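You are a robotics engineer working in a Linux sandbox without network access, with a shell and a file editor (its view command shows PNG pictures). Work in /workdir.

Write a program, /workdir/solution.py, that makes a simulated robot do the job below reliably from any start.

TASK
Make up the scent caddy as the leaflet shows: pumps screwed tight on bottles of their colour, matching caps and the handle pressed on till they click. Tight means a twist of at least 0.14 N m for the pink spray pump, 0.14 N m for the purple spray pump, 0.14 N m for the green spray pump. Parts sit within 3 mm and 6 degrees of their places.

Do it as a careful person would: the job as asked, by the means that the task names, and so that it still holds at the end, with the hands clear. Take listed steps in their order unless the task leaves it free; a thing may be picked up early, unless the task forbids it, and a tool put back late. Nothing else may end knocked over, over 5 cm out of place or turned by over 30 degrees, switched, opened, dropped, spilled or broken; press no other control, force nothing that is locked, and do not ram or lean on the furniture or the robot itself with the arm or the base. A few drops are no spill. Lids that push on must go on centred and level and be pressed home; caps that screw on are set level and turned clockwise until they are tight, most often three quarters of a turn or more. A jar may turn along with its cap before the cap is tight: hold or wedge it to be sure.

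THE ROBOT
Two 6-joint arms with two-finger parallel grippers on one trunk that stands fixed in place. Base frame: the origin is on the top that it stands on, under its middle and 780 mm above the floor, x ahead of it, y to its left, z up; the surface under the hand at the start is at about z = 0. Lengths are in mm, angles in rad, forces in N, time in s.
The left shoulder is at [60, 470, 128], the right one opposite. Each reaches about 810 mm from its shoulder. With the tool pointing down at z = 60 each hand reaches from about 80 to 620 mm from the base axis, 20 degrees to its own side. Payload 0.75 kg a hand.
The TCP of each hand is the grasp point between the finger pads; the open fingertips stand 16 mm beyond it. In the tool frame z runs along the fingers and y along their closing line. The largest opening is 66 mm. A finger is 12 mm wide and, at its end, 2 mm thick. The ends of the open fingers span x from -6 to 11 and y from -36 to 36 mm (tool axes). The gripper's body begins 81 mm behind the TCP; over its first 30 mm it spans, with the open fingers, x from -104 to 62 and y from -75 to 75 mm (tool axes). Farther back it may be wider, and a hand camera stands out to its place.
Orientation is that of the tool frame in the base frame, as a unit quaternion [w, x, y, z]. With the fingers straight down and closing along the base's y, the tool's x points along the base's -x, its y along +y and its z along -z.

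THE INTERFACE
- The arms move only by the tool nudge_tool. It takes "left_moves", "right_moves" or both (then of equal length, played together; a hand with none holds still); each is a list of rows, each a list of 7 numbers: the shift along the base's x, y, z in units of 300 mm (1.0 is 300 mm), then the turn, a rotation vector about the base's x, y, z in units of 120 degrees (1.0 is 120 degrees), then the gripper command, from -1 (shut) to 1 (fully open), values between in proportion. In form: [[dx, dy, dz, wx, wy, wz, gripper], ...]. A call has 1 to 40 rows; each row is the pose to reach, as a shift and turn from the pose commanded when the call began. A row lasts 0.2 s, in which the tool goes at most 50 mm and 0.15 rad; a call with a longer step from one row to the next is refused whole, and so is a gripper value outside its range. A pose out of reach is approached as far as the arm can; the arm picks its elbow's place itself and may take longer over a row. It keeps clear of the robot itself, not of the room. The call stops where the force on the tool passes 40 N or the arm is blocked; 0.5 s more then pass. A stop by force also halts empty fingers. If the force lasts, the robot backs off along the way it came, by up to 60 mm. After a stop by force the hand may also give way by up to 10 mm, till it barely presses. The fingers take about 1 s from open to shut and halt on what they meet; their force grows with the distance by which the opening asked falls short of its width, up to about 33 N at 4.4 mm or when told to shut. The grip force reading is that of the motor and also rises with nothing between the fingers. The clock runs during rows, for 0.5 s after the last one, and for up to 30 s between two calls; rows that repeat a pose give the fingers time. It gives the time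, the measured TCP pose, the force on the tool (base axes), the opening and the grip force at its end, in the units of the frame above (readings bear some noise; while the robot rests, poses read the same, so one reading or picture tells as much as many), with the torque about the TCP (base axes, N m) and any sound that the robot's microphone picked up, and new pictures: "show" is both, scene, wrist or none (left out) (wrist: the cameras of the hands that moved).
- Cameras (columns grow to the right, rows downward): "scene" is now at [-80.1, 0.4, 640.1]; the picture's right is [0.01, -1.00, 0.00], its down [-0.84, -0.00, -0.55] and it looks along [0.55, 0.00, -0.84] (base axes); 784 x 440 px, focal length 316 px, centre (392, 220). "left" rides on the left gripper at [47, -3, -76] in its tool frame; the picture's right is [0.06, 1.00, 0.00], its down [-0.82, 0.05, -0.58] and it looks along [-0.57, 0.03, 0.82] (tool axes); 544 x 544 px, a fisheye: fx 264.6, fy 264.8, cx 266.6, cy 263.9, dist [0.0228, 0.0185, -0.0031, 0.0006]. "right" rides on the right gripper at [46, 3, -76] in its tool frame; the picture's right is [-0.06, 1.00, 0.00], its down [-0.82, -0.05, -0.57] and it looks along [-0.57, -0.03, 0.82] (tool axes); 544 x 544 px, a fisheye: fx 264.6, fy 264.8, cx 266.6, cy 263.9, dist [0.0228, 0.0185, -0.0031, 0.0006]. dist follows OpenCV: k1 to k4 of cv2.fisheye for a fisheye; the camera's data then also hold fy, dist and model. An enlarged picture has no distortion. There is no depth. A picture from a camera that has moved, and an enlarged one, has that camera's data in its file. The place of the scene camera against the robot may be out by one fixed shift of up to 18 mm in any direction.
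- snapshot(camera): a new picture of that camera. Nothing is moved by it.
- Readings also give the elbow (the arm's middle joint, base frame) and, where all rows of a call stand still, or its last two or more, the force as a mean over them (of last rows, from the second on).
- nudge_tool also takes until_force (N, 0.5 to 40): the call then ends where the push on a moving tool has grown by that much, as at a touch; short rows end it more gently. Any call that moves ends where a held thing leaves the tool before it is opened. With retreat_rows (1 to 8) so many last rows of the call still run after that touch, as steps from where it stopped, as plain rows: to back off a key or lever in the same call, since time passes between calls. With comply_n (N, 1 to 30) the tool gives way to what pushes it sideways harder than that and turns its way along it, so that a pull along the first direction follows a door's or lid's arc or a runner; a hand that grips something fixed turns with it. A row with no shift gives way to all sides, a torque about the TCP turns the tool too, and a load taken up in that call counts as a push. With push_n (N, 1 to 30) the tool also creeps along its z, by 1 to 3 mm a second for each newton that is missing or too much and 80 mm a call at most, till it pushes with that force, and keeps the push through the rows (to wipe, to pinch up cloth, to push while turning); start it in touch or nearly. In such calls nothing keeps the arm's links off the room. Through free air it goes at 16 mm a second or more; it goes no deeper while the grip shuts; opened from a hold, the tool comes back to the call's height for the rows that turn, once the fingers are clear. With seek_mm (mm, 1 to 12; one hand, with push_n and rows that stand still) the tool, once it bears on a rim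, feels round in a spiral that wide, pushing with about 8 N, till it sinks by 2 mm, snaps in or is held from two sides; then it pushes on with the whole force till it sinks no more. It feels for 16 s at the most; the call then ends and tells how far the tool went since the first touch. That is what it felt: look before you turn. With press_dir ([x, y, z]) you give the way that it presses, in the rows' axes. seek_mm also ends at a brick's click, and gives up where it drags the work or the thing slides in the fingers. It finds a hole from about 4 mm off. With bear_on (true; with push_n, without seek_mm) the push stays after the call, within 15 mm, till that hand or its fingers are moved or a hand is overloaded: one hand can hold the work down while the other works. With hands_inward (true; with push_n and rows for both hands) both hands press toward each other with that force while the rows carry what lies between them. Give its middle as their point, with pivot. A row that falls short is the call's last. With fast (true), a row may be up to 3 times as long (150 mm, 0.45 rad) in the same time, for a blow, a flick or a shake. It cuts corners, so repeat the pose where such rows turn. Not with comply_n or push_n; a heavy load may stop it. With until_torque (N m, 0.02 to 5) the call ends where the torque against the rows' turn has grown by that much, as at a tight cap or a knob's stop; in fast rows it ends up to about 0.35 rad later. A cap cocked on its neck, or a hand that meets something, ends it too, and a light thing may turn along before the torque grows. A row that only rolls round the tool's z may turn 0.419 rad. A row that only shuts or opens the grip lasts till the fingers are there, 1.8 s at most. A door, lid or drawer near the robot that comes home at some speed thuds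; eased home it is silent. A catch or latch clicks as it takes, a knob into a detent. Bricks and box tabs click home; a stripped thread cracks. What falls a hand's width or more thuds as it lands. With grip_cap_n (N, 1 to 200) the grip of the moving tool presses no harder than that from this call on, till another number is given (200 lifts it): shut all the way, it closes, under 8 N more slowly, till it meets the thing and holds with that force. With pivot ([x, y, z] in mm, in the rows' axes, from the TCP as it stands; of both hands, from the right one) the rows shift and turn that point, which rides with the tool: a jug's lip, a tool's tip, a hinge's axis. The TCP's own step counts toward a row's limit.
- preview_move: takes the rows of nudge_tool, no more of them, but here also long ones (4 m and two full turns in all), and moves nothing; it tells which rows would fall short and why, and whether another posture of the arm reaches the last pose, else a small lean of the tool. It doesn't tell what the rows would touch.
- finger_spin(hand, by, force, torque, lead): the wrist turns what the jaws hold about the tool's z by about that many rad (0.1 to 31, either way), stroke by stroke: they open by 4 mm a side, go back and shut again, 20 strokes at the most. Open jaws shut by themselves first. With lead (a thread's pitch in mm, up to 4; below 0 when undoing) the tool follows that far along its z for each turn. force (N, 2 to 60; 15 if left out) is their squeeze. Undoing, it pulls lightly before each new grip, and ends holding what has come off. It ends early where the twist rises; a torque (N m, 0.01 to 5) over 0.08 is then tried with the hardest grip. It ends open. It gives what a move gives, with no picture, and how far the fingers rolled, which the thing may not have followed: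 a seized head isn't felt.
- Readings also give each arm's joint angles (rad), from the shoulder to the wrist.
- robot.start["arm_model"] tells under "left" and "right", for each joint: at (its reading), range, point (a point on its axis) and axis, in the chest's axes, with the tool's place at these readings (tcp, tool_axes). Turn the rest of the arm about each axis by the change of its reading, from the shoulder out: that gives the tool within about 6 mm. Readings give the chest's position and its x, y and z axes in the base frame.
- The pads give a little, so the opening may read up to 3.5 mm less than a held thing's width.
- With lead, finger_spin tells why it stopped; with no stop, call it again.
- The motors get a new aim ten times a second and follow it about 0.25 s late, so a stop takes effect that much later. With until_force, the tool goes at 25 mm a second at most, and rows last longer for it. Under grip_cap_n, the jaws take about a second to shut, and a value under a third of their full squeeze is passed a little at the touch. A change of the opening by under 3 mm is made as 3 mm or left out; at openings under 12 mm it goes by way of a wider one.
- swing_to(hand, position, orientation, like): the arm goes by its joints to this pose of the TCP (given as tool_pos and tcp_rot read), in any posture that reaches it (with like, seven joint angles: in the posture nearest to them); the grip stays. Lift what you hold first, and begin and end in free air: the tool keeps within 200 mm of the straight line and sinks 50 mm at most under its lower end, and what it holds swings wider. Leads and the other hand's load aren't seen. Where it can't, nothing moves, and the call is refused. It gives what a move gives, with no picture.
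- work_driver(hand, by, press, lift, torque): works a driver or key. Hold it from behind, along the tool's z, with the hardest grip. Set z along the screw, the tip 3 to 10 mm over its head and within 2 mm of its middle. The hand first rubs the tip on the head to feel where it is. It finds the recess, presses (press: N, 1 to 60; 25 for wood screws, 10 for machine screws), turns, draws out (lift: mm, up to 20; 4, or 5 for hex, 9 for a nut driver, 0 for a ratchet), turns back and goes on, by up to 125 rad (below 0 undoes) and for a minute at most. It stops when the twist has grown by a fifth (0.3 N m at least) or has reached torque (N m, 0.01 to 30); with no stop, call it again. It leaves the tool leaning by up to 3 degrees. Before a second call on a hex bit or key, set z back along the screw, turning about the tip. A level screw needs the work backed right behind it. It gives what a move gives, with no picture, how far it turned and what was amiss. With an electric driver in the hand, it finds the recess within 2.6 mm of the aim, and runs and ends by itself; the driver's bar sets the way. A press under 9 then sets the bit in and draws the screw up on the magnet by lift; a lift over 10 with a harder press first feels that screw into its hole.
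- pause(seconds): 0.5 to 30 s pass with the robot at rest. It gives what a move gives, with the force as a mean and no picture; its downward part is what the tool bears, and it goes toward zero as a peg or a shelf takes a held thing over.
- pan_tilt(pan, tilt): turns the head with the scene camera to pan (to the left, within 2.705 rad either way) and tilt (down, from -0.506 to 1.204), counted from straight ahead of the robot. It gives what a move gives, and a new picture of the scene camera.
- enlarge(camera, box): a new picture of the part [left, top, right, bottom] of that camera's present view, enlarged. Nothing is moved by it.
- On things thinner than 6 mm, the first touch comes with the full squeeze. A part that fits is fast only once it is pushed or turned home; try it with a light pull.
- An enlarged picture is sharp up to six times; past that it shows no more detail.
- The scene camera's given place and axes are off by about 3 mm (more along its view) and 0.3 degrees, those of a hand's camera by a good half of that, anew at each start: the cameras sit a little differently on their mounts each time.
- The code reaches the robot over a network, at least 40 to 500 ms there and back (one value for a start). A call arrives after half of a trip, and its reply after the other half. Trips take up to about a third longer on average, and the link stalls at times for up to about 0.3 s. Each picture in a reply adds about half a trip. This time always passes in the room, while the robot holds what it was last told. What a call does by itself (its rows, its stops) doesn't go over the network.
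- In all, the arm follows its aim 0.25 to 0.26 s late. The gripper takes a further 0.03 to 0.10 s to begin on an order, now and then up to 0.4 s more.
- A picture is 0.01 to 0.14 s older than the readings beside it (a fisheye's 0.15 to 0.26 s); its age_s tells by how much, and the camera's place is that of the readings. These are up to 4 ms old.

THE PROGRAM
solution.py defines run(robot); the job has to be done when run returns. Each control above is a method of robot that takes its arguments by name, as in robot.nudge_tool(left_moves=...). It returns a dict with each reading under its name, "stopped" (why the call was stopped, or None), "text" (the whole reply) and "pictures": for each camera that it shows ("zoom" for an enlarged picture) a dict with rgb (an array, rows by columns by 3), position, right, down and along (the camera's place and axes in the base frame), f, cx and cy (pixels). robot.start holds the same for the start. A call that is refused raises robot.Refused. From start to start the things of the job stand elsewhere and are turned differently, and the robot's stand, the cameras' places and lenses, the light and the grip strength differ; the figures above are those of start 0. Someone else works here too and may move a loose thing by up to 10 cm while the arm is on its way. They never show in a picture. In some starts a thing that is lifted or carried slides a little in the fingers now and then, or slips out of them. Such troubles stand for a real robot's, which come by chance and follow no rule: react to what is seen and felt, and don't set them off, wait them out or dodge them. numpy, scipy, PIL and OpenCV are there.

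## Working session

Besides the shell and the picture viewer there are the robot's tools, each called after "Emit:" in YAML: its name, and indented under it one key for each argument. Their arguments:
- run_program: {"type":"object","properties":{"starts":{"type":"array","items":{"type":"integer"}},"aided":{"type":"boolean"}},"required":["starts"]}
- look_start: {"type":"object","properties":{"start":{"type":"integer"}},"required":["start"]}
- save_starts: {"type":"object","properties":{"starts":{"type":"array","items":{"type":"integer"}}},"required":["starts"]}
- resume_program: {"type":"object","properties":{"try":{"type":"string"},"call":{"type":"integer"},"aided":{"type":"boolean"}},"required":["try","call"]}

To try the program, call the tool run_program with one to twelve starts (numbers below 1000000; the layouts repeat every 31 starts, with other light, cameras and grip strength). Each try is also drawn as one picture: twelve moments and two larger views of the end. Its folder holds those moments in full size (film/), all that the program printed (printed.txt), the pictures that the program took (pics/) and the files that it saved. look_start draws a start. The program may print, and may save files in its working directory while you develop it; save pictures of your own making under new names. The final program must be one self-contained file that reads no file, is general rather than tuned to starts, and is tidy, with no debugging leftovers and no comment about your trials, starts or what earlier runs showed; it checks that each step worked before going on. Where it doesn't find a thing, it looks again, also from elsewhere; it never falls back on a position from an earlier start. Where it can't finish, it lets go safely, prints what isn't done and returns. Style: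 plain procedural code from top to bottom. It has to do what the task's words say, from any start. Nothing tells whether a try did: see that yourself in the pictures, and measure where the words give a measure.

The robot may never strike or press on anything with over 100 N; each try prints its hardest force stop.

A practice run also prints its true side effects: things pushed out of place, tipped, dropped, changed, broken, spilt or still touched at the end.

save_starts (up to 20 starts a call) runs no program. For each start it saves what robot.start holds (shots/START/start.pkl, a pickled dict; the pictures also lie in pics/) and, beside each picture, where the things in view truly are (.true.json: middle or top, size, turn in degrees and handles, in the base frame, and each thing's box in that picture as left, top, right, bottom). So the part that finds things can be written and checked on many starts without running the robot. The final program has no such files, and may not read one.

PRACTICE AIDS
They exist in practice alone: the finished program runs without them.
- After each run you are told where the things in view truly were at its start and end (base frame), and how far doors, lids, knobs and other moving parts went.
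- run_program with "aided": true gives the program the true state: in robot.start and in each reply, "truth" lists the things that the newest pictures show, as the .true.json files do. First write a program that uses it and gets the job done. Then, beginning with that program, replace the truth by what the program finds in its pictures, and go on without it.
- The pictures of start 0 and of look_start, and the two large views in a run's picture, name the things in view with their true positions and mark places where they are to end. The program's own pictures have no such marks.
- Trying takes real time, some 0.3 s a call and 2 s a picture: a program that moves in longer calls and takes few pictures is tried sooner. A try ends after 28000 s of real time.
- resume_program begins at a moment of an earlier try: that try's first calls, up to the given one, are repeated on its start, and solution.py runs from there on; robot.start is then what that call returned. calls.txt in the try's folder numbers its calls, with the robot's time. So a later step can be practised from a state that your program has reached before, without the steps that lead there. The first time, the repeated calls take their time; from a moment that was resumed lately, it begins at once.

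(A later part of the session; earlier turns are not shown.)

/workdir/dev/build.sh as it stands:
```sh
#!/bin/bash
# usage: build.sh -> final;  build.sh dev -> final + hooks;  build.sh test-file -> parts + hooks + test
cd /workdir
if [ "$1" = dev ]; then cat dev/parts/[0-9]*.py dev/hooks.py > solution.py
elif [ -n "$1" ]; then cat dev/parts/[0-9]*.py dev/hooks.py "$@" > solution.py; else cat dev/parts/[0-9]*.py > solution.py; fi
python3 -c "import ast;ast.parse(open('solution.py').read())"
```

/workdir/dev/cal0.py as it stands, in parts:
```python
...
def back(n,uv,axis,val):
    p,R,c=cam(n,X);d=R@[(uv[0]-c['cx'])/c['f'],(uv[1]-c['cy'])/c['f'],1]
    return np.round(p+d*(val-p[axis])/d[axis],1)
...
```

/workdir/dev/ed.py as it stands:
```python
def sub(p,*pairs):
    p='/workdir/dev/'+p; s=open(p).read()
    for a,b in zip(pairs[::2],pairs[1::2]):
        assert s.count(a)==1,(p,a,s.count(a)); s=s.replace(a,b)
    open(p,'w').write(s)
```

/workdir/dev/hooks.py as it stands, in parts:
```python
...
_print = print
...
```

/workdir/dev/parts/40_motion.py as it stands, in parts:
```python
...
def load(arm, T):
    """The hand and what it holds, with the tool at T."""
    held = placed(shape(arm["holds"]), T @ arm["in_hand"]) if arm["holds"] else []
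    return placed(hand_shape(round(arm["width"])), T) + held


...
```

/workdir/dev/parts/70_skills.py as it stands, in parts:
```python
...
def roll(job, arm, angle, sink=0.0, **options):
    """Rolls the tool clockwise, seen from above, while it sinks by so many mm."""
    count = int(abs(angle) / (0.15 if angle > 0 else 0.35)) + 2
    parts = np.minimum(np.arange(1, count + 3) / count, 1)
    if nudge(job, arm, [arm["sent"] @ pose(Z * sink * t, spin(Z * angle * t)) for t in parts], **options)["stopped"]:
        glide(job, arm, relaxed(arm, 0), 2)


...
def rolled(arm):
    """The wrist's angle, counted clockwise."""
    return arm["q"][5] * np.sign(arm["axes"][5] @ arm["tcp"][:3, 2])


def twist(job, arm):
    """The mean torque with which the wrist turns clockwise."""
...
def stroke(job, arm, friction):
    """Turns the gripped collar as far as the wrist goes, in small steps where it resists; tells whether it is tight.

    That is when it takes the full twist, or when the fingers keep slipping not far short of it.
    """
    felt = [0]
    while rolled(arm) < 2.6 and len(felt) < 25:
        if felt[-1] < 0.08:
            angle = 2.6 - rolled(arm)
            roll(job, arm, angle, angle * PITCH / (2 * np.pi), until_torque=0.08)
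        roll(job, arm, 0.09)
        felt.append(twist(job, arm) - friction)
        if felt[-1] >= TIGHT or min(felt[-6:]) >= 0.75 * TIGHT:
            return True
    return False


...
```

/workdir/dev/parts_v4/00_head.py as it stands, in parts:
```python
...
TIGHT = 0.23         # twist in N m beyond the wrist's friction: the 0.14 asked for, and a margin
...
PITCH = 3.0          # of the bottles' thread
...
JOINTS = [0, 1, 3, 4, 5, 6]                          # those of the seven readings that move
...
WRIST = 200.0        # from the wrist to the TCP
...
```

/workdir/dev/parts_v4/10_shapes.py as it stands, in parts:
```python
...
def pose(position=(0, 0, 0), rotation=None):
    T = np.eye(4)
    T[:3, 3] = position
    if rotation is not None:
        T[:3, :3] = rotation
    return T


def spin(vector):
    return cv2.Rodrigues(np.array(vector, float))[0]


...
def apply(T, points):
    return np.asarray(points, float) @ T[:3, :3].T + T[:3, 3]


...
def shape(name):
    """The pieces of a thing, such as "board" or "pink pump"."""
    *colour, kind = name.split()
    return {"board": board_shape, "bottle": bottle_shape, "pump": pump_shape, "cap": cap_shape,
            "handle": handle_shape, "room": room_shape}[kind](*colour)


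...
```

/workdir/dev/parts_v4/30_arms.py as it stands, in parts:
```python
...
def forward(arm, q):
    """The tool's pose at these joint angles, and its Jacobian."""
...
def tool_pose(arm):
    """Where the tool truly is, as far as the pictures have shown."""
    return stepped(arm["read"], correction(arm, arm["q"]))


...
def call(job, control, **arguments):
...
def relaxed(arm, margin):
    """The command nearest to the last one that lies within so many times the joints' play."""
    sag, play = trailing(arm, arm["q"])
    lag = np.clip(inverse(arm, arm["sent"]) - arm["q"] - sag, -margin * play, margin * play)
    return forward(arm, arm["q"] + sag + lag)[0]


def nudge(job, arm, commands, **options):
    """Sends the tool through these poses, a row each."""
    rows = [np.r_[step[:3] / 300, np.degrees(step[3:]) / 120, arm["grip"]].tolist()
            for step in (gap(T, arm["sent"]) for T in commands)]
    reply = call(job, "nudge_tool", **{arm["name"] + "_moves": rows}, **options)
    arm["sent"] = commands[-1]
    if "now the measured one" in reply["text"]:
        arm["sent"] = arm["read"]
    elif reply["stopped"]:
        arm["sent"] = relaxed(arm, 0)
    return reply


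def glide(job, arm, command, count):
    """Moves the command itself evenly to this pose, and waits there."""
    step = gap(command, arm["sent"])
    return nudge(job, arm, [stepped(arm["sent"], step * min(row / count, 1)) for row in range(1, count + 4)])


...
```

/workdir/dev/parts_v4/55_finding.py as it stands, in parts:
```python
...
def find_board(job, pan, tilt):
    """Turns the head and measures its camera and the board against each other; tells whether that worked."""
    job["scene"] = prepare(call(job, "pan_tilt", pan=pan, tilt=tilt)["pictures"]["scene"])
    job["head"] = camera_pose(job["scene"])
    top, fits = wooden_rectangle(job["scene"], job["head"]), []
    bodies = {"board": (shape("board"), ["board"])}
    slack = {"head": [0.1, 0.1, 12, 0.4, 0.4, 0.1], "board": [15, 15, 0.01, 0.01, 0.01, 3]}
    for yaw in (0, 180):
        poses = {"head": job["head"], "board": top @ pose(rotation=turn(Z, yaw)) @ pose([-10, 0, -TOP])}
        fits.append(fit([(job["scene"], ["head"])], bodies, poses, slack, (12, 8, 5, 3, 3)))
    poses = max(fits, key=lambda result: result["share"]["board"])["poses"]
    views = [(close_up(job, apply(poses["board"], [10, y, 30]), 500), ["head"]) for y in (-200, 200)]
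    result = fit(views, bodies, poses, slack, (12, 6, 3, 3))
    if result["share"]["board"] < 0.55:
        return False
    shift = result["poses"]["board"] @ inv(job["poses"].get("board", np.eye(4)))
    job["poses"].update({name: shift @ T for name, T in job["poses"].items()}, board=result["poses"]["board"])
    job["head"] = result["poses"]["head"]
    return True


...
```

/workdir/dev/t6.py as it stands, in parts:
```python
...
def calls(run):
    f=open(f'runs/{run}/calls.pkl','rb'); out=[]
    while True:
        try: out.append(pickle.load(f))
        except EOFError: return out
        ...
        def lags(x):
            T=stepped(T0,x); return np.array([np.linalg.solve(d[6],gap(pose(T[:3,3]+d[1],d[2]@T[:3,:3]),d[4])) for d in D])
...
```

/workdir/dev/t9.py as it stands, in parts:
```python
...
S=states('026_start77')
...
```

```bash
cd /workdir && dev/lc 028_start994 312 378 220 | sed 's/nudge_tool left//; s/{.until_torque.: 0.08}/UT/'; python3 - <<'EOF'
import pickle
f=open('/workdir/runs/028_start994/calls.pkl','rb'); n=0
while True:
    try: c=pickle.load(f)
    except EOFError: break
    n+=1
    if n in (324,332): print(n,c[2]['text'][-500:])
EOF
```

```text
[312] t=448  [0. 0. 0. 0. 0. 0.] -> [334.5 47.2 118.4] F [-0.1 0. 0.5] w 31.0
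[313] t=450  [ 0. 0. 0. 0.3 0.9 20. ] -> [334.5 48.3 118.5] F [ 1.3 -2.2 0.6] w 31.0
[314] t=451  [0. 0. 0. 0. 0. 0.] -> [334.8 49.3 118.5] F [-1.7 3.8 -1.2] w 42.0
[315] t=455  [ 0. 0.1 1.5 -0.9 -3.1 -68.1] -> [334.4 48.7 120. ] F [ 0.3 1.2 -0.5] w 42.0
[316] t=457  [ 0. 0. 0. -0.1 -0.3 -5.7] -> [334.9 48.8 120.1] F [-1.6 2. -0.1] w 42.0
[321] twist 0.089 q6 -2.66 z 120.1
[322] t=464  [0. 0. 0. 0. 0. 0.] {'grip_cap_n': 200} -> [334.4 48.6 120.1] F [-4.7 6.3 0.3] w 25.7
[323] t=465  [0. 0. 0. 0. 0. 0.] {'grip_cap_n': 200} -> [334.4 48.6 120.1] F [-4. 6.7 0.5] w 25.7
[324] t=472  [-0. -0.1 -2.5 0.8 2.7 58.8] UT -> [334.7 48.6 120.7] F [-2.9 2.4 -2.1] w 25.7
[324] text: stopped in row 20 (left hand): the torque grew by the amount asked; the commanded pose is now the measured one
[325] t=474  [ 2.3 -2.2 13.2 -1.4 -1. 0.1] -> [335.8 47.6 123.8] F [-1.1 2.5 -4.5] w 25.7
[326] t=476  [ 0. 0. 0. -0.1 -0.3 -5.1] -> [336.1 47.3 124. ] F [-1.4 1. -3.5] w 25.7
[331] twist 0.110 q6 0.04 z 124.0
[332] t=482  [ -0. -0.1 -1.2 -1.4 -7.8 -146.2] UT -> [336.1 46.6 124.2] F [ 0.6 -0.4 0. ] w 25.5
[332] text: stopped in row 3 (left hand): the torque grew by the amount asked; the commanded pose is now the measured one
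[333] t=483  [ 1.6 -2.6 14.2 -1.6 -1.1 -0.1] -> [336.9 45.9 128.3] F [-2. 2.9 -5.3] w 25.5
[334] t=485  [ 0. 0. 0. -0. -0.3 -5.1] -> [337.1 44.8 128.1] F [ 3.1 -4.7 -1.9] w 25.5
[339] twist 0.096 q6 0.25 z 128.1
[340] t=491  [ -0. -0.1 -1.1 -1. -9.1 -134.3] UT -> [336. 45.4 128.2] F [-1.7 3.5 -1.8] w 25.5
[340] text: stopped in row 2 (left hand): the torque grew by the amount asked; the commanded pose is now the measured one
[341] t=493  [ 1.7 -2.7 14.3 -1.6 -1.1 -0. ] -> [336.1 45.1 128.5] F [-0.2 0.2 -5.5] w 25.5
[342] t=494  [ 0. 0. 0. -0. -0.4 -5.1] -> [337. 43.8 131. ] F [ 3.5 -4.3 -1.9] w 25.5
[347] twist 0.091 q6 0.38 z 131.4
[348] t=500  [ -0. -0.1 -1.1 -0.8 -9.1 -127.2] UT -> [336.6 43.1 130.8] F [ 4. -5.3 2.7] w 25.5
[348] text: stopped in row 3 (left hand): the torque grew by the amount asked; the commanded pose is now the measured one
[349] t=502  [ 1.6 -2.4 13.3 -1.5 -0.9 0.1] -> [336.1 43.6 131.1] F [ 0.4 -0.3 -4.5] w 25.5
[350] t=503  [ 0. 0. 0. -0. -0.4 -5.1] -> [336.5 43.1 134.4] F [-2.7 1.9 -4.6] w 25.5
[355] twist 0.118 q6 0.52 z 134.6
[356] t=510  [ -0. -0.1 -1. -0.6 -10. -118.5] UT -> [336.3 42. 134.3] F [-0.4 0.7 -1.1] w 26.0
[356] text: stopped in row 3 (left hand): the torque grew by the amount asked; the commanded pose is now the measured one
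[357] t=511  [ 1.3 -2.3 13.5 -1.5 -1. -0.1] -> [336.6 41.3 136.1] F [-1.3 1.4 -3.3] w 26.0
[358] t=512  [ 0. 0. 0. -0. -0.5 -5.1] -> [336.1 40.8 137.5] F [-1. -1.3 -2.7] w 26.0
[363] twist 0.122 q6 0.67 z 137.5
[364] t=519  [ -0. -0.1 -0.9 -0.8 -10. -109.9] UT -> [335.2 40.6 137.5] F [-0.6 -1.3 0.1] w 26.2
[364] text: stopped in row 2 (left hand): the torque grew by the amount asked; the commanded pose is now the measured one
[365] t=520  [ 1.5 -2.3 13.4 -1.4 -1.1 0. ] -> [337.3 38.8 143.7] F [-1. 2.5 -4.6] w 26.2
[366] t=522  [ 0. 0. 0. -0.1 -0.5 -5.1] -> [337.3 38.1 143.8] F [ 1. -1.9 -2.3] w 26.2
[371] twist 0.085 q6 0.80 z 143.8
[372] t=531  [ -0. -0.1 -0.9 -1. -9.9 -102.9] UT -> [336.6 38. 151.1] F [-0.1 2.5 -0.5] w 26.2
[373] t=532  [ 0. 0. 0. -0.1 -0.5 -5.1] -> [336.2 38.5 151.6] F [-2.1 3.3 -1.2] w 26.2
[378] twist 0.076 q6 2.70 z 151.6
324  1.5, -0.2]
right_moment: [-0.03, -0.09, -0.07]
right_width: 48.6
right_gripper_force: 0.0
right_joint angles: [0.44, -0.562, 0.0, 1.78, -0.042, 1.869, 0.475]
right_elbow: [-39.0, -516.9, 413.9]
left joints allow a turn about the tool's z of: [2.967, -2.967]
chest position: [0.1, -0.1, 128.1]
chest axes: [[1.0, 0.0, 0.0], [0.0, 1.0, 0.0], [0.0, 0.0, 1.0]]
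head pan, tilt: [-0.002, 0.951]
stopped in row 20 (left hand): the torque grew by the amount asked; the commanded pose is now the measured one
332 .3, 0.3, 0.4]
right_moment: [0.01, -0.07, -0.06]
right_width: 48.6
right_gripper_force: 0.0
right_joint angles: [0.44, -0.562, 0.0, 1.78, -0.042, 1.869, 0.476]
right_elbow: [-39.0, -516.9, 413.9]
left joints allow a turn about the tool's z of: [2.793, -3.142]
chest position: [0.1, -0.1, 128.1]
chest axes: [[1.0, 0.0, 0.0], [0.0, 1.0, 0.0], [0.0, 0.0, 1.0]]
head pan, tilt: [-0.002, 0.951]
stopped in row 3 (left hand): the torque grew by the amount asked; the commanded pose is now the measured one
```

```bash
cd /workdir && python3 - <<'EOF'
import pickle,glob,numpy as np
np.set_printoptions(suppress=True,linewidth=200,precision=0)
def loadall(p):
    f=open(p,'rb'); o=[]
    while True:
        try: o.append(pickle.load(f))
        except EOFError: return o
for d in sorted(glob.glob('runs/028_*')):
    C=[c for c in loadall(d+'/calls.pkl') if c[0]=='nudge_tool']; L=loadall(d+'/lags.pkl')
    assert len(C)==len(L)
    out=[]
    for side in('left','right'):
        idx=[i for i,l in enumerate(L) if l[1]==side]
        st=[i for i in idx if C[i][2].get('stopped')]
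        if not st: continue
        down=lambda i: -25<C[i][1][side+'_moves'][-1][2]*300<-15 and abs(C[i][2][side+'_force'][2])<5
        lag=lambda I: np.median([(L[i][2]-L[i][3])*1e3 for i in I],axis=0)
        a=[i for i in idx if i<st[0] and down(i)]; b=[i for i in idx if i>st[-1] and down(i)]
        out.append(f"{side} stops {len(st)} before {lag(a)} after {lag(b) if b else ''}")
    print(d[9:],' | '.join(out))
EOF
```

```text
start1001 left stops 3 before [-5. -8. -8.  4.  3. -6.] after [ -9. -10.  -5.  13.   2. -16.] | right stops 1 before [  2. -16.   5.  -2.  -2.   7.] after [ 4. -7.  0. -8.  2.  4.]
start1004 left stops 1 before [-3. -8. -6.  5.  4. -6.] after [ -9. -19.  -9.  19.  10. -14.] | right stops 2 before [ -5. -27.  -2.   5.   5.  -3.] after [-7. -3. -6.  1.  4. -2.]
start1009 left stops 1 before [-5. -9. -7. -0.  4.  1.] after [ -2. -27.  -1.  14.   1. -20.] | right stops 2 before [ -5. -20.  -4.   5.   1.   0.] after [-6. -5. -8.  7. -2. -3.]
start1010 left stops 1 before [-3. -8. -8.  5.  4. -8.] after [ -2. -32.  -7.  15.   1.  -7.] | right stops 2 before [ -0. -14.   5.  -1.  -1.   7.] after [-1. -3. -3.  8. -2. -3.]
start1011 left stops 1 before [  1. -13.  -4.   4.   2. -10.] after [ -8. -18.   2.  10.  -3. -14.] | right stops 2 before [  2. -23.   1.   2.  -3.   3.] after [-6. -5. -8.  1.  2.  1.]
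start1013 left stops 2 before [ -8. -10.  -9.   5.   4. -10.] after [ -6. -18.  -2.   4.  -0.  -7.] | right stops 1 before [  3. -32.   8.   6.  -1.   1.] after [-5. -6. -3. -1.  1. -1.]
start1015 left stops 1 before [ -7. -12.  -5.   6.   2.  -4.] after [ -1. -12.  -9.  16.  10.  -9.] | right stops 2 before [  4. -27.  -2.  -1.   1.   2.] after [ 5. -5. -1. -0. -3.  5.]
start1018 left stops 1 before [  1.  -6.  -7.   1.   5. -13.] after [ -7. -25.   0.  13.  -1. -17.] | right stops 2 before [ -4. -19.  -0.   6.   0.  -3.] after [-0. -6. -9.  2.  6.  0.]
start1021 left stops 1 before [-3. -7. -5. -1.  2. -2.] after [ -4. -11.   4.  12.   0. -13.] | right stops 2 before [ -6. -12.   1.   1.  -4.   0.] after [ 1. -6. -5.  7.  1. -1.]
start994 left stops 6 before [-7. -9. -8.  4.  1. -9.] after [ -2.   2. -55.  17.  63. -14.]
```

```bash
cd /workdir && cat > dev/lagsh <<'EOF'
#!/usr/bin/env python3
import pickle,glob,sys,numpy as np
np.set_printoptions(suppress=True,linewidth=200,precision=0)
def loadall(p):
    f=open(p,'rb'); o=[]
    while True:
        try: o.append(pickle.load(f))
        except EOFError: return o
d='/workdir/runs/'+sys.argv[1]
A=loadall(d+'/calls.pkl'); N=[i+1 for i,c in enumerate(A) if c[0]=='nudge_tool']; L=loadall(d+'/lags.pkl')
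for n,l in zip(N,L):
    if int(sys.argv[2])<=n<=int(sys.argv[3]):
        r=A[n-1][2]; print(n,'lag',((l[2]-l[3])*1e3).round().astype(int),'q',(l[3]*1e3).round().astype(int),'M',np.array(r[l[1]+'_moment'])*100,'STOP' if r.get('stopped') else '')
EOF
chmod +x dev/lagsh; dev/lagsh 028_start994 315 350; echo; dev/lagsh 028_start994 380 430 | sed -n '1,40p' | awk 'NR%3==1'
```

```text
315 lag [ -5 -15 -15  -1   5   2] q [ 986  548 1134   38 1454 2747] M [ 2.  7. -8.] 
316 lag [ -5 -15 -15   2   7  -7] q [ 986  548 1134   35 1452 2656] M [-6.  0.  8.] 
322 lag [ -5 -15 -15  -1   7  -7] q [ 986  548 1134   38 1452 2656] M [-19.   2.   1.] 
323 lag [ -5 -15 -15  -1   7  -7] q [ 986  548 1134   38 1452 2656] M [-19.   1.   2.] 
324 lag [ 1 -2  1  1  0 -1] q [ 984  548 1133   38 1454   31] M [-16.  -6.  -7.] STOP
325 lag [  0 -19  -2   1  -6 -11] q [ 984  548 1122   37 1461   42] M [ -6.  13. -10.] 
326 lag [  0 -19  -2   1  -4 -15] q [ 984  548 1122   37 1459  -44] M [10.  0. 13.] 
332 lag [0 0 1 0 0 1] q [ 983  546 1122   44 1454 -173] M [ -4.   5. -14.] STOP
333 lag [  0 -19  -1   2  -9  -7] q [ 983  546 1110   42 1464 -166] M [ -3.   3. -18.] 
334 lag [ -1 -19   1   2  -6 -13] q [ 984  546 1108   42 1461 -250] M [ 5. -5.  9.] 
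340 lag [0 0 2 0 0 0] q [ 984  546 1108   45 1464 -304] M [ -6.   0. -33.] STOP
341 lag [  0 -19 -13   0   1  -6] q [ 984  546 1108   45 1464 -298] M [ 11.   4. -30.] 
342 lag [  0 -18  -8   0   2 -24] q [ 984  545 1103   45 1463 -370] M [22.  8.  8.] 
348 lag [ 0 -2  2 -1 -1 -2] q [ 983  545 1105   51 1457 -450] M [ 14.  13. -21.] STOP
349 lag [ -1 -19 -13   2  -4  -3] q [ 984  545 1105   49 1461 -447] M [  3.   3. -19.] 
350 lag [ -1 -17  -4   0  -9 -16] q [ 984  543 1096   51 1466 -524] M [-6.  6. 11.] 

380 lag [ 10 -28  44 -28 -40   7] q [  974   552  1031    89  1508 -2358] M [  2.   7. -11.] 
383 lag [  0 -40  84  -8 -84   1] q [ 984  567 1019   70 1520 2754] M [ 9. -1. -9.] 
386 lag [  0 -33  78  -7 -81  -2] q [ 984  567 1075   70 1461 2754] M [11.  2. -1.] 
394 lag [  1 -37  76  -9 -90 -10] q [ 983  571 1077   72 1471 2662] M [-2. -8.  6.] 
399 lag [  1 -37  73 -18 -79   4] q [ 983  571 1080   80 1459 2986] M [ -3. -10.  -4.] 
404 lag [  1 -37  73 -18 -79   4] q [ 983  571 1080   80 1459 3000] M [ 6. -3. -6.] 
409 lag [  1 -37  73 -18 -79   4] q [ 983  571 1080   80 1459 3000] M [ 3. -1. -3.] 
412 lag [  3 -37  63 -15 -76   2] q [ 981  571 1011   91 1531 3002] M [ -3. -10.  -5.] 
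417 lag [  4 -29 -41  17  35 -13] q [ 969  635  675   23 1817  585] M [4. 2. 7.] 
424 lag [  7 -27 -24  12  36  -5] q [ 990  546 1115   31 1478  -54] M [ 7.  6. -8.] 
```

```bash
cd /workdir && dev/lagsh 028_start994 356 383; python3 - <<'EOF'
import pickle,numpy as np
np.set_printoptions(suppress=True,linewidth=200,precision=2)
f=open('/workdir/runs/028_start994/calls.pkl','rb'); n=0
while True:
    try: c=pickle.load(f)
    except EOFError: break
    n+=1
    if n in (372,382): print(n,[l for l in c[2]['text'].split('\n') if not l.startswith(('right','chest','head'))]); print((np.array(c[1]['left_moves'])[:,:6]*[300,300,300,120,120,120])[::3])
EOF
```

```text
356 lag [ 0 -1  0 -1  1  1] q [ 983  543 1096   56 1464 -599] M [ -9. -11. -12.] STOP
357 lag [  0 -19  -8   0  -2  -6] q [ 983  543 1091   56 1466 -593] M [15. 13. -2.] 
358 lag [ -1 -19  -4  -2  -6 -17] q [ 984  543 1087   58 1470 -672] M [11. 16. 14.] 
364 lag [-1 -2  2  1  0 -1] q [ 984  543 1086   61 1471 -717] M [  2.   6. -13.] STOP
365 lag [  0 -17   7   3  -9  -8] q [ 984  541 1066   58 1480 -709] M [-10.  -2.  -6.] 
366 lag [  0 -17   7   2  -6 -11] q [ 984  541 1066   59 1477 -796] M [-3. -5. 10.] 
372 lag [ 10 -24  44 -28 -47  -3] q [  974   548  1031    89  1515 -2608] M [8. 2. 7.] 
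373 lag [ 10 -26  49 -28 -57  -3] q [  974   550  1026    89  1525 -2698] M [11. -2.  7.] 
379 lag [ 10 -26  50 -25 -59  -3] q [  974   550  1025    86  1527 -2698] M [-10.  -3.  -2.] 
380 lag [ 10 -28  44 -28 -40   7] q [  974   552  1031    89  1508 -2358] M [  2.   7. -11.] 
381 lag [ 10 -26  44 -28 -47   7] q [  974   550  1031    89  1515 -2358] M [-2. -6. -4.] 
382 lag [  0 -41  76  -8 -81   3] q [ 984  567 1009   70 1536 2754] M [12.  1. -9.] 
383 lag [  0 -40  84  -8 -84   1] q [ 984  567 1019   70 1520 2754] M [ 9. -1. -9.] 
372 ['time: 531.1', 'left_tool_pos: [335.7, 32.9, 151.7]', 'left_tcp_rot: [0.048, 0.975, -0.216, -0.014]', 'left_force: [-0.1, 2.5, -0.5]', 'left_mean force: [-2.96, 3.54, -0.98]', 'left_moment: [0.08, 0.02, 0.07]', 'left_width: 26.2', 'left_gripper_force: 27.7', 'left_joint angles: [0.974, 0.548, 0.0, 1.031, 0.089, 1.515, -2.608]', 'left_elbow: [176.1, 298.9, 353.0]', "left joints allow a turn about the tool's z of: [0.349, -5.585]"]
[[  -0.     -0.01   -0.06   -0.07   -0.7    -7.35]
 [  -0.     -0.02   -0.24   -0.3    -2.82  -29.4 ]
 [  -0.     -0.04   -0.43   -0.52   -4.93  -51.44]
 [  -0.01   -0.06   -0.61   -0.74   -7.05  -73.49]
 [  -0.01   -0.08   -0.8    -0.97   -9.16  -95.54]
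 [  -0.01   -0.08   -0.86   -1.04   -9.87 -102.88]]
382 ['time: 546.6', 'left_tool_pos: [334.3, 31.4, 148.4]', 'left_tcp_rot: [0.037, 0.773, -0.633, 0.003]', 'left_force: [0.1, -1.8, 0.8]', 'left_mean force: [-1.51, 1.5, 0.29]', 'left_moment: [0.12, 0.01, -0.09]', 'left_width: 42.0', 'left_gripper_force: 0.0', 'left_joint angles: [0.984, 0.567, 0.0, 1.009, 0.07, 1.536, 2.754]', 'left_elbow: [176.9, 294.0, 349.0]', "left joints allow a turn about the tool's z of: [5.76, -0.175]"]
[[  -0.     -0.02   -0.25    0.18    1.75   18.21]
 [  -0.01   -0.1    -1.      0.74    6.98   72.83]
 [  -0.02   -0.17   -1.74    1.29   12.22  127.45]
 [  -0.03   -0.24   -2.49   -1.78  -16.9  -176.27]
 [  -0.03   -0.31   -3.23   -1.23  -11.66 -121.64]
 [  -0.04   -0.38   -3.98   -0.68   -6.43  -67.02]]
```

```bash
cd /workdir && cat dev/y0.py
cat > dev/y2.py <<'EOF'

def run(robot):
    import pickle
    np.set_printoptions(precision=1, suppress=True)
    def go(rows, **k):
        r = robot.nudge_tool(left_moves=rows, **k)
        R = Rotation.from_quat(np.roll(r["left_tcp_rot"], -1)).as_matrix()
        _print(np.array(r["left_tool_pos"]), R[:, 2] * 1e3, (np.array(r["left_joint angles"])[JOINTS] * 1e3).astype(int), r["stopped"] and "STOP")
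        return R
    g = 0.4
    def z(d): return go([[0, 0, d / 300 * min(i / 4, 1), 0, 0, 0, g] for i in range(1, 8)])
    def probe(): z(20); z(-20); z(-20); return z(20)
    go([[0] * 6 + [g]] * 6); z(70)
    for k in range(3):
        _print("probe"); R = probe()
        _print("stop")
        a = R[:, 2] * (1 if k % 2 == 0 else -1)
        go([[0, 0, 0, *(a * 8 * i / 120), g] for i in range(1, 10)], until_torque=0.02)
    _print("probe"); probe()
EOF
dev/build.sh dev/y2.py
```

```text
import numpy as np
AX=np.array([-0.0020572449910882793, 0.00998633501504948, -0.9999480190769987])
S={"g":-1.0}
def setup(robot):
    out=open("log.txt","w")
    def log(*a): print(*a,file=out,flush=True)
    def rows(angle=0,dz=0,n=None,**k):
        n=n or int(abs(angle)/0.15)+int(abs(dz)/4)+2
        t=np.minimum(np.arange(1,n+3)/n,1)
        r=robot.nudge_tool(right_moves=[[0,0,dz*u/300,*(np.degrees(AX*angle*u)/120),S["g"]] for u in t],**k)
        S["r"]=r; return r
    def jaws(w,**k):
        S["g"]=w/33-1; rows(n=4,**k); return rows(n=1) if w==0 else S["r"]
    def state(tag):
        r=robot.enlarge(camera="scene",box=[330,164,475,246]); q=S["r"]
        b=[t for t in r["truth"] if t["name"]=="purple scent bottle"][0]; p=[t for t in r["truth"] if t["name"]=="purple spray pump"]
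        g=[t for t in r["truth"] if t["name"]=="green scent bottle"][0]
        stuck=b["tilt"]>2 or b["centre"][2]>62
        log(tag,"STUCK" if stuck else "free",b["centre"],b["tilt"],"yaw",p and p[0]["yaw"],"green",g["centre"],g["tilt"],"tool",q["right_tool_pos"],"q6",q["right_joint angles"][6],"w",q["right_width"],q.get("heard") or "")
        return stuck
    return log,rows,jaws,state
```

Emit:
resume_program:
  try: "028_start994"
  call: 321

```text
start 994: the program ran to its end; ended at 508 s after 21 calls; force stops 0; side effects: none; picture: runs/029_start994/film.png
truly, at the start (base frame, mm): pink scent bottle middle [305.0, 225.0, 57.0], turned -90.0 degrees; purple scent bottle middle [305.0, 150.0, 57.0], turned -90.0 degrees; green scent bottle middle [305.0, 300.0, 57.0], turned -90.0 degrees; pink spray pump middle [385.0, -327.0, 71.0], turned -90.0 degrees; purple spray pump middle [385.0, -265.0, 71.0], turned -90.0 degrees; green spray pump middle [385.0, -203.0, 71.0], turned -90.0 degrees; pink dust cap middle [257.0, -415.0, 12.0], turned 2.0 degrees; purple dust cap middle [290.0, -265.0, 22.0], turned -90.0 degrees; green dust cap middle [290.0, -203.0, 22.0], turned -90.0 degrees; grey carrying handle middle [420.0, 225.0, 84.0], turned -90.0 degrees; white bottle holder middle [335.0, -20.0, 31.0], turned -90.0 degrees; scent sprayer board middle [345.0, -20.0, 43.0], turned -90.0 degrees; bunch of keys middle [208.0, -444.0, 4.0], turned -90.0 degrees; spray head middle [624.0, -415.0, 111.0], turned 152.0 degrees; right brass key middle [231.0, -481.0, 2.0], turned to -60.0 degrees (shut -60.0, open 60.0); left brass key middle [200.0, -468.0, 2.0], turned to -60.0 degrees (shut -60.0, open 60.0)
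truly, at the end (base frame, mm): pink scent bottle middle [335.0, 43.0, 61.0], turned -91.0 degrees; purple scent bottle middle [336.0, -19.0, 61.0], turned -89.0 degrees; green scent bottle middle [336.0, -82.0, 61.0], turned -90.0 degrees; pink spray pump middle [335.0, 43.0, 81.0], turned 62.0 degrees; purple spray pump middle [386.0, -265.0, 71.0], turned -90.0 degrees; green spray pump middle [386.0, -203.0, 71.0], turned -90.0 degrees; pink dust cap middle [257.0, -415.0, 12.0], turned 2.0 degrees; purple dust cap middle [291.0, -265.0, 22.0], turned -90.0 degrees; green dust cap middle [291.0, -203.0, 22.0], turned -90.0 degrees; grey carrying handle middle [420.0, 225.0, 84.0], turned -90.0 degrees; white bottle holder middle [335.0, -19.0, 31.0], turned -90.0 degrees; scent sprayer board middle [346.0, -20.0, 43.0], turned -90.0 degrees; bunch of keys middle [208.0, -444.0, 4.0], turned -90.0 degrees; leaflet middle [630.0, 150.0, 133.0], turned -90.0 degrees; left brass key middle [200.0, -468.0, 2.0], turned to -60.0 degrees (shut -60.0, open 60.0); right brass key middle [231.0, -481.0, 2.0], turned to -60.0 degrees (shut -60.0, open 60.0)
truly, parts that move: right brass key turns from -60 (shut) to 60 (open) degrees: -60 at the start, -60 to -60 on the way, -60 at the end; left brass key turns from -60 (shut) to 60 (open) degrees: -60 at the start, -60 to -60 on the way, -60 at the end; heat dial turns from 0 (shut) to 270 (open) degrees: 0 at the start, 0 to 0 on the way, 0 at the end
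[333.1  43.2 120.1] [ -29.7  -27.1 -999.2] [ 986  548 1134   40 1452 2656] None
[332.7  43.3 190.7] [ -28.4  -28.3 -999.2] [ 986  548  899   40 1686 2656] None
probe
[332.9  42.9 212.4] [ -28.2  -31.1 -999.1] [ 986  567  792   42 1772 2662] None
[334.6  40.1 187.8] [ -31.3  -25.7 -999.2] [ 986  569  873   42 1696 2662] None
[334.   41.1 162.7] [ -37.3  -17.5 -999.1] [ 986  564  967   42 1618 2658] None
[333.2  42.7 184.2] [ -38.9  -16.  -999.1] [ 986  562  897   42 1689 2658] None
stop
[332.9  42.  191.4] [ -74.6  -24.1 -996.9] [ 974  585  836   79 1744 1405] None
probe
[332.9  42.2 212.3] [ -75.9  -28.  -996.7] [ 972  604  730   80 1826 1400] None
[334.3  39.2 183.3] [ -84.   -17.7 -996.3] [ 972  606  826   80 1742 1400] None
[333.3  40.5 162.3] [ -86.5  -16.2 -996.1] [ 972  590  923   80 1663 1395] None
[332.7  41.9 185.2] [ -83.7  -19.5 -996.3] [ 972  588  850   80 1733 1395] None
stop
[337.   44.8 191.6] [ -61.3    9.7 -998.1] [ 976  606  798   47 1780 2653] None
probe
[336.9  45.6 212. ] [ -58.4    7.  -998.3] [ 976  627  691   47 1862 2658] None
[338.8  42.7 189.1] [ -64.5   15.1 -997.8] [ 976  630  763   47 1798 2658] None
[337.9  42.9 162.9] [ -72.    24.4 -997.1] [ 976  618  873   45 1710 2658] None
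[336.6  44.9 186.6] [ -67.6   20.6 -997.5] [ 976  616  796   45 1785 2658] None
stop
[333.5  41.7 192.5] [ -99.3   15.8 -994.9] [ 974  641  735   79 1834 1407] None
probe
[333.1  41.4 211.6] [ -98.8   14.4 -995. ] [ 974  674  609   80 1925 1405] None
[334.2  39.2 182.6] [-109.5   25.9 -993.6] [ 974  663  728   80 1833 1405] None
[333.4  40.3 161.8] [-111.5   25.5 -993.4] [ 974  641  840   80 1745 1400] None
[332.6  42.3 190.3] [-103.5   17.3 -994.5] [ 974  639  747   80 1829 1400] None
```

```bash
cd /workdir && cat dev/tw; dev/tw 028 | cut -c1-200
```

```text
#!/usr/bin/env python3
import sys,re,glob
for pat in sys.argv[1:]:
  for d in sorted(glob.glob(f'/workdir/runs/{pat}*')):
    L=open(d+'/log.txt').read().split('\n'); last={}; name=None
    for l in L:
        m=re.search(r'TRUTH (\w+ pump) \[.*, ([\d.]+)\] yaw (\S+)',l)
        if m: last[m[1]]=(float(m[2]),float(m[3]))
        if '> screw_tight' in l: name=' '.join(l.split()[-2:]); s=f"{d.split('/')[-1]} {name[:-5]} {last.get(name)} "
        if name:
            m=re.search(r'twist (\S+) q6 (\S+)',l)
            if m:
                v,q=float(m[1]),float(m[2])
                if q<-2.58: fr=v; s+='|'
                else: s+=f' {q:.1f}:{v-fr:.2f}'
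            m=re.search(r'place \w+ pump \[(.*)\]',l)
            if m: s+=' z'+m[1].split()[-1]
            if '< screw_tight' in l: print(s,last.get(name)); name=None
028_start1001 pink (89.0, -13.0) | 2.7:0.04| 2.7:0.01| 2.7:0.00| 0.4:0.24 z-8.7 (80.0, -14.0)
028_start1001 purple (89.0, -106.0) | 2.7:0.03| 2.7:-0.00| 2.7:0.02| 0.1:0.04 0.4:0.34 z-8.8 (80.0, -106.0)
028_start1001 green (89.0, -104.0) | 2.7:0.02| 2.7:-0.02| 2.7:0.04| 0.1:0.21 0.2:0.25 z-8.5 (80.0, -103.0)
028_start1004 pink (89.0, -105.0) | 2.7:0.08| 2.7:-0.00| 2.7:0.02| 0.1:0.18 0.2:0.19 0.3:0.22 0.4:0.28 z-9. (80.0, -105.0)
028_start1004 purple (89.0, -99.0) | 2.7:0.05| 2.7:0.03| 2.7:0.04| 0.2:0.18 0.3:0.38 z-8.8 (80.0, -100.0)
028_start1004 green (89.0, -103.0) | 2.7:0.03| 2.7:0.00| 2.7:0.03| 0.2:0.12 0.3:0.39 z-8.7 (80.0, -105.0)
028_start1009 pink (89.0, -107.0) | 2.7:0.05| 2.7:0.07| 2.7:0.03| 0.2:0.23 0.3:0.23 z-8.5 (80.0, -108.0)
028_start1009 purple (89.0, -104.0) | 2.7:0.02| 2.7:0.01| 2.7:0.03| 0.2:0.11 0.3:0.25 z-8.7 (80.0, -103.0)
028_start1009 green (89.0, -90.0) | 2.7:0.01| 2.7:0.00| 2.7:0.06| 0.1:0.20 0.2:0.24 z-8.4 (80.0, -85.0)
028_start1010 pink (89.0, -105.0) | 2.7:0.03| 2.7:0.00| 2.7:0.02| 0.1:0.22 0.2:0.23 z-8.9 (80.0, -105.0)
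028_start1010 purple (89.0, -105.0) | 2.7:0.00| 2.7:0.04| 2.7:0.01| 0.2:0.24 z-8.4 (80.0, -103.0)
028_start1010 green (89.0, -120.0) | 2.7:-0.00| 2.7:0.00| 2.7:0.01| -0.0:0.12 0.0:0.22 0.1:0.21 0.2:0.37 z-8.3 (80.0, -122.0)
028_start1011 pink (89.0, -106.0) | 2.7:0.00| 2.7:0.05| 2.7:0.01| 0.2:0.23 0.3:0.26 z-9. (80.0, -105.0)
028_start1011 purple (89.0, -101.0) | 2.7:0.01| 2.7:0.03| 2.7:0.03| 0.0:0.16 0.1:0.23 z-9.3 (80.0, -94.0)
028_start1011 green (89.0, -120.0) | 2.7:0.02| 2.7:0.04| 2.7:0.06| 0.1:0.24 z-8.7 (80.0, -116.0)
028_start1013 pink (89.0, -117.0) | 2.7:0.03| 2.7:0.05| 2.7:0.05| 0.1:0.23 0.2:0.27 z-9. (80.0, -113.0)
028_start1013 purple (89.0, -101.0) | 2.7:0.04| 2.7:0.02| 2.7:0.03| 0.1:0.16 0.2:0.22 0.3:0.16 0.4:0.33 z-8.7 (80.0, -101.0)
028_start1013 green (89.0, -46.0) | 2.7:0.00| 2.7:0.03| 2.7:0.02| 0.1:0.20 0.2:0.20 0.3:0.31 z-8.3 (80.0, -46.0)
028_start1015 pink (89.0, -104.0) | 2.7:-0.00| 2.7:0.03| 2.7:0.03| 0.1:0.20 0.2:0.17 0.3:0.24 z-9.2 (80.0, -104.0)
028_start1015 purple (89.0, -101.0) | 2.7:0.01| 2.7:0.04| 2.7:0.00| 0.2:0.17 0.3:0.26 z-8.5 (80.0, -99.0)
028_start1015 green (89.0, -104.0) | 2.7:0.01| 2.7:0.01| 2.7:0.02| 0.2:0.21 0.2:0.35 z-8.6 (80.0, -105.0)
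028_start1018 pink (89.0, -107.0) | 2.7:0.01| 2.7:0.01| 2.7:0.00| 0.4:0.33 z-9.2 (80.0, -109.0)
028_start1018 purple (89.0, -102.0) | 2.7:0.01| 2.7:0.04| 2.7:0.00| 0.3:0.27 z-8.4 (80.0, -100.0)
028_start1018 green (89.0, -104.0) | 2.7:0.04| 2.7:0.05| 2.7:0.00| 0.3:0.40 z-8.5 (80.0, -105.0)
028_start1021 pink (89.0, -107.0) | 2.7:0.07| 2.7:0.02| 2.7:0.04| 0.2:0.22 0.3:0.26 z-8.8 (80.0, -107.0)
028_start1021 purple (89.0, -105.0) | 2.7:0.04| 2.7:0.02| 2.7:0.00| 0.1:0.30 z-8.4 (80.0, -100.0)
028_start1021 green (89.0, -120.0) | 2.7:0.01| 2.7:0.03| 2.7:0.04| 0.2:0.25 z-8.7 (80.0, -117.0)
```

```bash
cd /workdir && sed -i 's/for k in range(3):/for k in range(0):/' dev/y2.py && dev/build.sh dev/y2.py
```

```text
(no output)
```

Emit:
resume_program:
  try: "028_start994"
  call: 324

```text
start 994: the program ran to its end; ended at 484 s after 6 calls; force stops 0; side effects: none; picture: runs/030_start994/film.png
truly, at the start (base frame, mm): pink scent bottle middle [305.0, 225.0, 57.0], turned -90.0 degrees; purple scent bottle middle [305.0, 150.0, 57.0], turned -90.0 degrees; green scent bottle middle [305.0, 300.0, 57.0], turned -90.0 degrees; pink spray pump middle [385.0, -327.0, 71.0], turned -90.0 degrees; purple spray pump middle [385.0, -265.0, 71.0], turned -90.0 degrees; green spray pump middle [385.0, -203.0, 71.0], turned -90.0 degrees; pink dust cap middle [257.0, -415.0, 12.0], turned 2.0 degrees; purple dust cap middle [290.0, -265.0, 22.0], turned -90.0 degrees; green dust cap middle [290.0, -203.0, 22.0], turned -90.0 degrees; grey carrying handle middle [420.0, 225.0, 84.0], turned -90.0 degrees; white bottle holder middle [335.0, -20.0, 31.0], turned -90.0 degrees; scent sprayer board middle [345.0, -20.0, 43.0], turned -90.0 degrees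; bunch of keys middle [208.0, -444.0, 4.0], turned -90.0 degrees; spray head middle [624.0, -415.0, 111.0], turned 152.0 degrees; right brass key middle [231.0, -481.0, 2.0], turned to -60.0 degrees (shut -60.0, open 60.0); left brass key middle [200.0, -468.0, 2.0], turned to -60.0 degrees (shut -60.0, open 60.0)
truly, at the end (base frame, mm): pink scent bottle middle [336.0, 42.0, 61.0], turned -89.0 degrees; purple scent bottle middle [336.0, -19.0, 61.0], turned -89.0 degrees; green scent bottle middle [336.0, -82.0, 61.0], turned -90.0 degrees; pink spray pump middle [336.0, 42.0, 80.0], turned -89.0 degrees; purple spray pump middle [386.0, -265.0, 71.0], turned -90.0 degrees; green spray pump middle [386.0, -203.0, 71.0], turned -90.0 degrees; pink dust cap middle [257.0, -415.0, 12.0], turned 2.0 degrees; purple dust cap middle [291.0, -265.0, 22.0], turned -90.0 degrees; green dust cap middle [291.0, -203.0, 22.0], turned -90.0 degrees; grey carrying handle middle [420.0, 225.0, 84.0], turned -90.0 degrees; white bottle holder middle [335.0, -19.0, 31.0], turned -90.0 degrees; scent sprayer board middle [346.0, -20.0, 43.0], turned -90.0 degrees; bunch of keys middle [208.0, -444.0, 4.0], turned -90.0 degrees; leaflet middle [630.0, 150.0, 133.0], turned -90.0 degrees; left brass key middle [200.0, -468.0, 2.0], turned to -60.0 degrees (shut -60.0, open 60.0); right brass key middle [231.0, -481.0, 2.0], turned to -60.0 degrees (shut -60.0, open 60.0)
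truly, parts that move: right brass key turns from -60 (shut) to 60 (open) degrees: -60 at the start, -60 to -60 on the way, -60 at the end; left brass key turns from -60 (shut) to 60 (open) degrees: -60 at the start, -60 to -60 on the way, -60 at the end
[333.9  42.7 120.2] [ -25.3  -32.  -999.2] [ 984  548 1134   38 1449   37] None
[333.3  43.8 189.3] [ -26.2  -29.3 -999.2] [ 986  545  908   38 1679   45] None
probe
[333.4  43.7 212.5] [ -23.5  -32.9 -999.2] [ 986  562  801   38 1765   51] None
[335.3  40.8 189.7] [ -26.1  -29.4 -999.2] [ 986  564  876   38 1693   51] None
[335.3  40.8 165.4] [ -31.4  -22.2 -999.3] [ 986  560  963   38 1618   51] None
[334.   42.4 186.9] [ -31.4  -22.2 -999.3] [ 986  559  892   38 1689   51] None
```

```bash
cd /workdir
python3 - <<'EOF'
import sys
sys.argv=['x']
exec(open('/workdir/dev/t9.py').read().split("if __name__")[0])
def loadall(p):
    f=open(p,'rb'); o=[]
    while True:
        try: o.append(pickle.load(f))
        except EOFError: return o
arms=S[1][3]['arms']; D=[]
for k,d in enumerate(sorted(glob.glob('runs/028_*')+glob.glob('runs/026_*'))):
    C=[c for c in loadall(d+'/calls.pkl') if c[0]=='nudge_tool']; L=loadall(d+'/lags.pkl'); stopped=set(); prev={}
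    for c,l in zip(C,L):
        side=l[1]; arm=arms[side]
        if c[2].get('stopped'): stopped.add(side)
        if side not in stopped and side in prev and not l[5] and abs(c[2][side+'_force'][2])<6:
            q=l[3]; w=apply(forward(arm,q)[0],-WRIST*Z); reach=np.linalg.norm((w-arm['points'][1])[:2]); fore=np.linalg.norm((w-np.array(c[2][side+'_elbow']))[:2])
            D.append(np.r_[k,reach,fore,l[2]-q,l[4][-1]-l[4][0],q-prev[side]])
        prev[side]=l[3]
D=np.array(D)
for j in (1,2,4):
    for lo,hi in((150,250),(250,380),(380,480),(480,600)):
        m=(D[:,1]>lo)&(D[:,1]<hi); s=''
        for sgn in(1,-1):
            mm=m&(D[:,9+j]*sgn>0.004)&(D[:,15+j]*sgn>0.01)
            s+=f'  dir{sgn:+d} n={mm.sum():3d} '+(f'{np.mean(D[mm,3+j])*1e3:6.1f} sd {np.std(D[mm,3+j])*1e3:4.1f}' if mm.sum() else ' '*14)
        print('j',j+1,lo,hi,'fore',round(D[m,2].mean()),s)
EOF
```

```text
j 2 150 250 fore 276   dir+1 n= 26   -3.5 sd  3.5  dir-1 n= 65   -7.1 sd  4.3
j 2 250 380 fore 266   dir+1 n=309   -7.3 sd  3.9  dir-1 n= 40  -28.1 sd  4.6
j 2 380 480 fore 292   dir+1 n= 16  -13.6 sd  6.1  dir-1 n= 37  -38.4 sd  3.1
j 2 480 600 fore 299   dir+1 n= 39  -23.9 sd 13.6  dir-1 n= 69  -40.2 sd  5.2
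j 3 150 250 fore 276   dir+1 n= 89   -9.8 sd  5.0  dir-1 n=  2  -21.4 sd  2.1
j 3 250 380 fore 266   dir+1 n=306   -4.9 sd  5.3  dir-1 n= 39  -18.3 sd  6.1
j 3 380 480 fore 292   dir+1 n= 22    2.8 sd 11.0  dir-1 n= 45  -13.2 sd  9.4
j 3 480 600 fore 299   dir+1 n= 95    2.0 sd 12.6  dir-1 n= 95  -12.7 sd 18.2
j 5 150 250 fore 276   dir+1 n= 65    6.5 sd  3.5  dir-1 n= 26   11.6 sd  3.2
j 5 250 380 fore 266   dir+1 n= 43    6.2 sd  4.4  dir-1 n=318    4.7 sd  5.6
j 5 380 480 fore 292   dir+1 n= 41    1.1 sd  7.3  dir-1 n= 31   -2.2 sd  6.4
j 5 480 600 fore 299   dir+1 n= 91    3.3 sd 10.1  dir-1 n=116   -0.9 sd  7.0
```

```bash
cd /workdir && cat > /tmp/e2.py <<'EOF'
exec(open('/workdir/dev/ed.py').read())
sub('parts/30_arms.py',
'''    arm["sent"] = commands[-1]
    if "now the measured one" in reply["text"]:
        arm["sent"] = arm["read"]
    elif reply["stopped"]:
        arm["sent"] = relaxed(arm, 0)
''','''    arm["sent"] = relaxed(arm, 0) if reply["stopped"] else commands[-1]
''')
sub('parts/70_skills.py',
'''    if nudge(job, arm, [arm["sent"] @ pose(Z * sink * t, spin(Z * angle * t)) for t in parts], **options)["stopped"]:
        glide(job, arm, relaxed(arm, 0), 2)
''','''    nudge(job, arm, [arm["sent"] @ pose(Z * sink * t, spin(Z * angle * t)) for t in parts], **options)
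''',
'''    felt = [0]
    while rolled(arm) < 2.6 and len(felt) < 25:
        if felt[-1] < 0.08:
            angle = 2.6 - rolled(arm)
            roll(job, arm, angle, angle * PITCH / (2 * np.pi), until_torque=0.08)
        roll(job, arm, 0.09)
        felt.append(twist(job, arm) - friction)
        if felt[-1] >= TIGHT or min(felt[-6:]) >= 0.75 * TIGHT:
            return True
    return False
''','''    felt, highest = [], tool_pose(arm)[2, 3] + 5
    for _ in range(30):
        if not felt or len(felt) >= 6 and max(felt[-3:]) < 0.08:
            angle, felt = 2.6 - rolled(arm), [0]
            roll(job, arm, angle, angle * PITCH / (2 * np.pi), until_torque=0.08)
        roll(job, arm, 0.09)
        felt.append(twist(job, arm) - friction)
        if felt[-1] >= TIGHT or min(felt[-6:]) >= 0.75 * TIGHT:
            return True
        if rolled(arm) > 2.6 or tool_pose(arm)[2, 3] > highest:
            break
    return False
''')
EOF
python3 /tmp/e2.py; grep -n "PLAN pink cap" runs/028_start1011/log.txt; a=$(grep "PLAN pink cap" runs/028_start1011/log.txt | head -1 | sed 's/\[ *\([0-9]*\)\].*/\1/'); dev/lc 028_start1011 $a $((a+17)) 150 | grep -v "fit 0"; ls runs/028_start1011/pics | awk -F_ -v a=$a '$1+0>=a-3 && $1+0<a+20' | tr '\n' ' '; ls runs/028_start1011/pics | tail -3
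```

```text
700:[601] PLAN pink cap right at [ 223.9 -405.5   11.6] lean 90 tool tilt 0 stop [ 255.8 -200.6   20.6]
752:[633] PLAN pink cap right at [ 256.1 -198.5   19.4] lean 89 tool tilt 44 stop False
[601] < survey t=866 cpu=0
[601] place pink cap [-120.3 -442.6 -98.5] lean 90.5 heading 177.6 False
[601] PLAN pink cap right at [ 223.9 -405.5 11.6] lean 90 tool tilt 0 stop [ 255.8 -200.6 20.6]
[601] > take pink cap
[602] t=871 nudge_tool right [ 0. 0. 0. -0. 0. -0.] -> [ 231.1 -398.9 332.8] F [3.6 0.6 3.8] w 45.4
[603] t=876 nudge_tool right [ -2.8 -18.2 -241.7 -3.4 2.1 91.4] -> [ 225.9 -419. 90.2] F [1.6 2.1 2.8] w 45.4
[604] TRUTH pink cap [220.0, -415.0, 12.0] yaw -177.0 tilt 90
[605] t=878 nudge_tool right [ -1.6 -1.1 -31.7 0.1 1.7 1.4] -> [ 222.5 -421.5 59.7] F [-0.7 0.4 2.9] w 45.4
[606] miss rise 40 beside 1.5 above 38.0 Fz 2.9
[607] t=880 nudge_tool right [ -1. 2.2 -20.5 -0. 0. -1.4] -> [ 222.3 -420.1 40.7] F [ 1.2 -0.3 3. ] w 45.4
[608] miss rise 20 beside 1.9 above 18.0 Fz 3.0
[609] t=881 nudge_tool right [ 3. -0.7 -19.2 -0.1 -0.6 4.7] -> [ 225.7 -419. 22.5] F [-4.1 0.4 14.1] w 45.8
[610] miss rise 0 beside 2.1 above 0.8 Fz 14.1
[611] t=884 nudge_tool right [ 0. 0. 0. 0. -0. 0.] {'grip_cap_n': 15} -> [ 225.6 -419.2 20.8] F [3. 3.3 1.8] w 22.8
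[612] t=886 nudge_tool right [ 0. 0. 0. 0. -0. 0.] {'grip_cap_n': 15} -> [ 225.6 -419.2 20.8] F [3.5 2.4 2. ] w 22.8
[613] t=888 nudge_tool right [ 3.8 1.6 45.7 0.4 -1.1 0.1] -> [ 225. -420.4 60. ] F [-0.4 -0.6 -3.9] w 22.8
[614] TRUTH pink cap [221.0, -416.0, 52.0] yaw -176.0 tilt 90
[614] < take pink cap True t=888 cpu=1
[614] > put right board
[615] t=894 nudge_tool right [ 12. 230.3 7.5 2.3 0.9 -122.4] -> [ 244.9 -192.2 73.1] F [1. 0.2 2.2] w 22.6
[617] TRUTH pink cap [239.0, -187.0, 65.0] yaw 62.0 tilt 89
[618] t=896 nudge_tool right [ 2.4 -2.3 -20.3 0.5 0.2 -0.7] -> [ 244. -191.3 53.5] F [0.4 1. 2.2] w 22.6
937_zoom.png
941_zoom.json
941_zoom.png
```

```bash
cd /workdir && sed -n '603,615p' runs/028_start1011/calls.txt | cut -c1-120; ls runs/028_start1011/pics | grep png | awk -F_ '$1+0>=630 && $1+0<670' | tr '\n' ' '
```

```text
603 875.5 s nudge_tool
604 875.6 s snapshot
605 877.6 s nudge_tool
606 877.7 s snapshot
607 879.5 s nudge_tool
608 879.6 s snapshot
609 881.3 s nudge_tool
610 881.4 s snapshot
611 884.3 s nudge_tool
612 885.7 s nudge_tool
613 887.9 s nudge_tool
614 888.0 s snapshot
615 894.2 s nudge_tool
644_right.png 645_zoom.png 648_right.png 649_zoom.png 651_zoom.png 654_right.png 657_right.png 659_right.png 661_right.png 665_right.png 667_right.png 668_zoom.png 
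```

```bash
cd /workdir && cat > dev/pic <<'EOF'
#!/usr/bin/env python3
# usage: pic RUN call [call...] -> /tmp/pic.jpg, the pictures of these calls side by side
import sys,glob,cv2,numpy as np
d='/workdir/runs/'+sys.argv[1]
N=[int(l.split()[0]) for l in open(d+'/calls.txt') if l.split()[-1] in('snapshot','enlarge','pan_tilt')]
P=sorted((p for p in glob.glob(d+'/pics/*.png') if int(p.split('/')[-1].split('_')[0])>0),key=lambda p:int(p.split('/')[-1].split('_')[0]))
assert len(N)==len(P),(len(N),len(P))
ps=[P[N.index(int(a))] for a in sys.argv[2:]]; print(ps); ims=[cv2.imread(p) for p in ps]; h=max(i.shape[0] for i in ims)
cv2.imwrite('/tmp/pic.jpg',np.hstack([np.pad(i,((0,h-i.shape[0]),(0,0),(0,0))) for i in ims]))
EOF
chmod +x dev/pic; dev/pic 028_start1011 606 610
```

```text
['/workdir/runs/028_start1011/pics/657_right.png', '/workdir/runs/028_start1011/pics/661_right.png']
```

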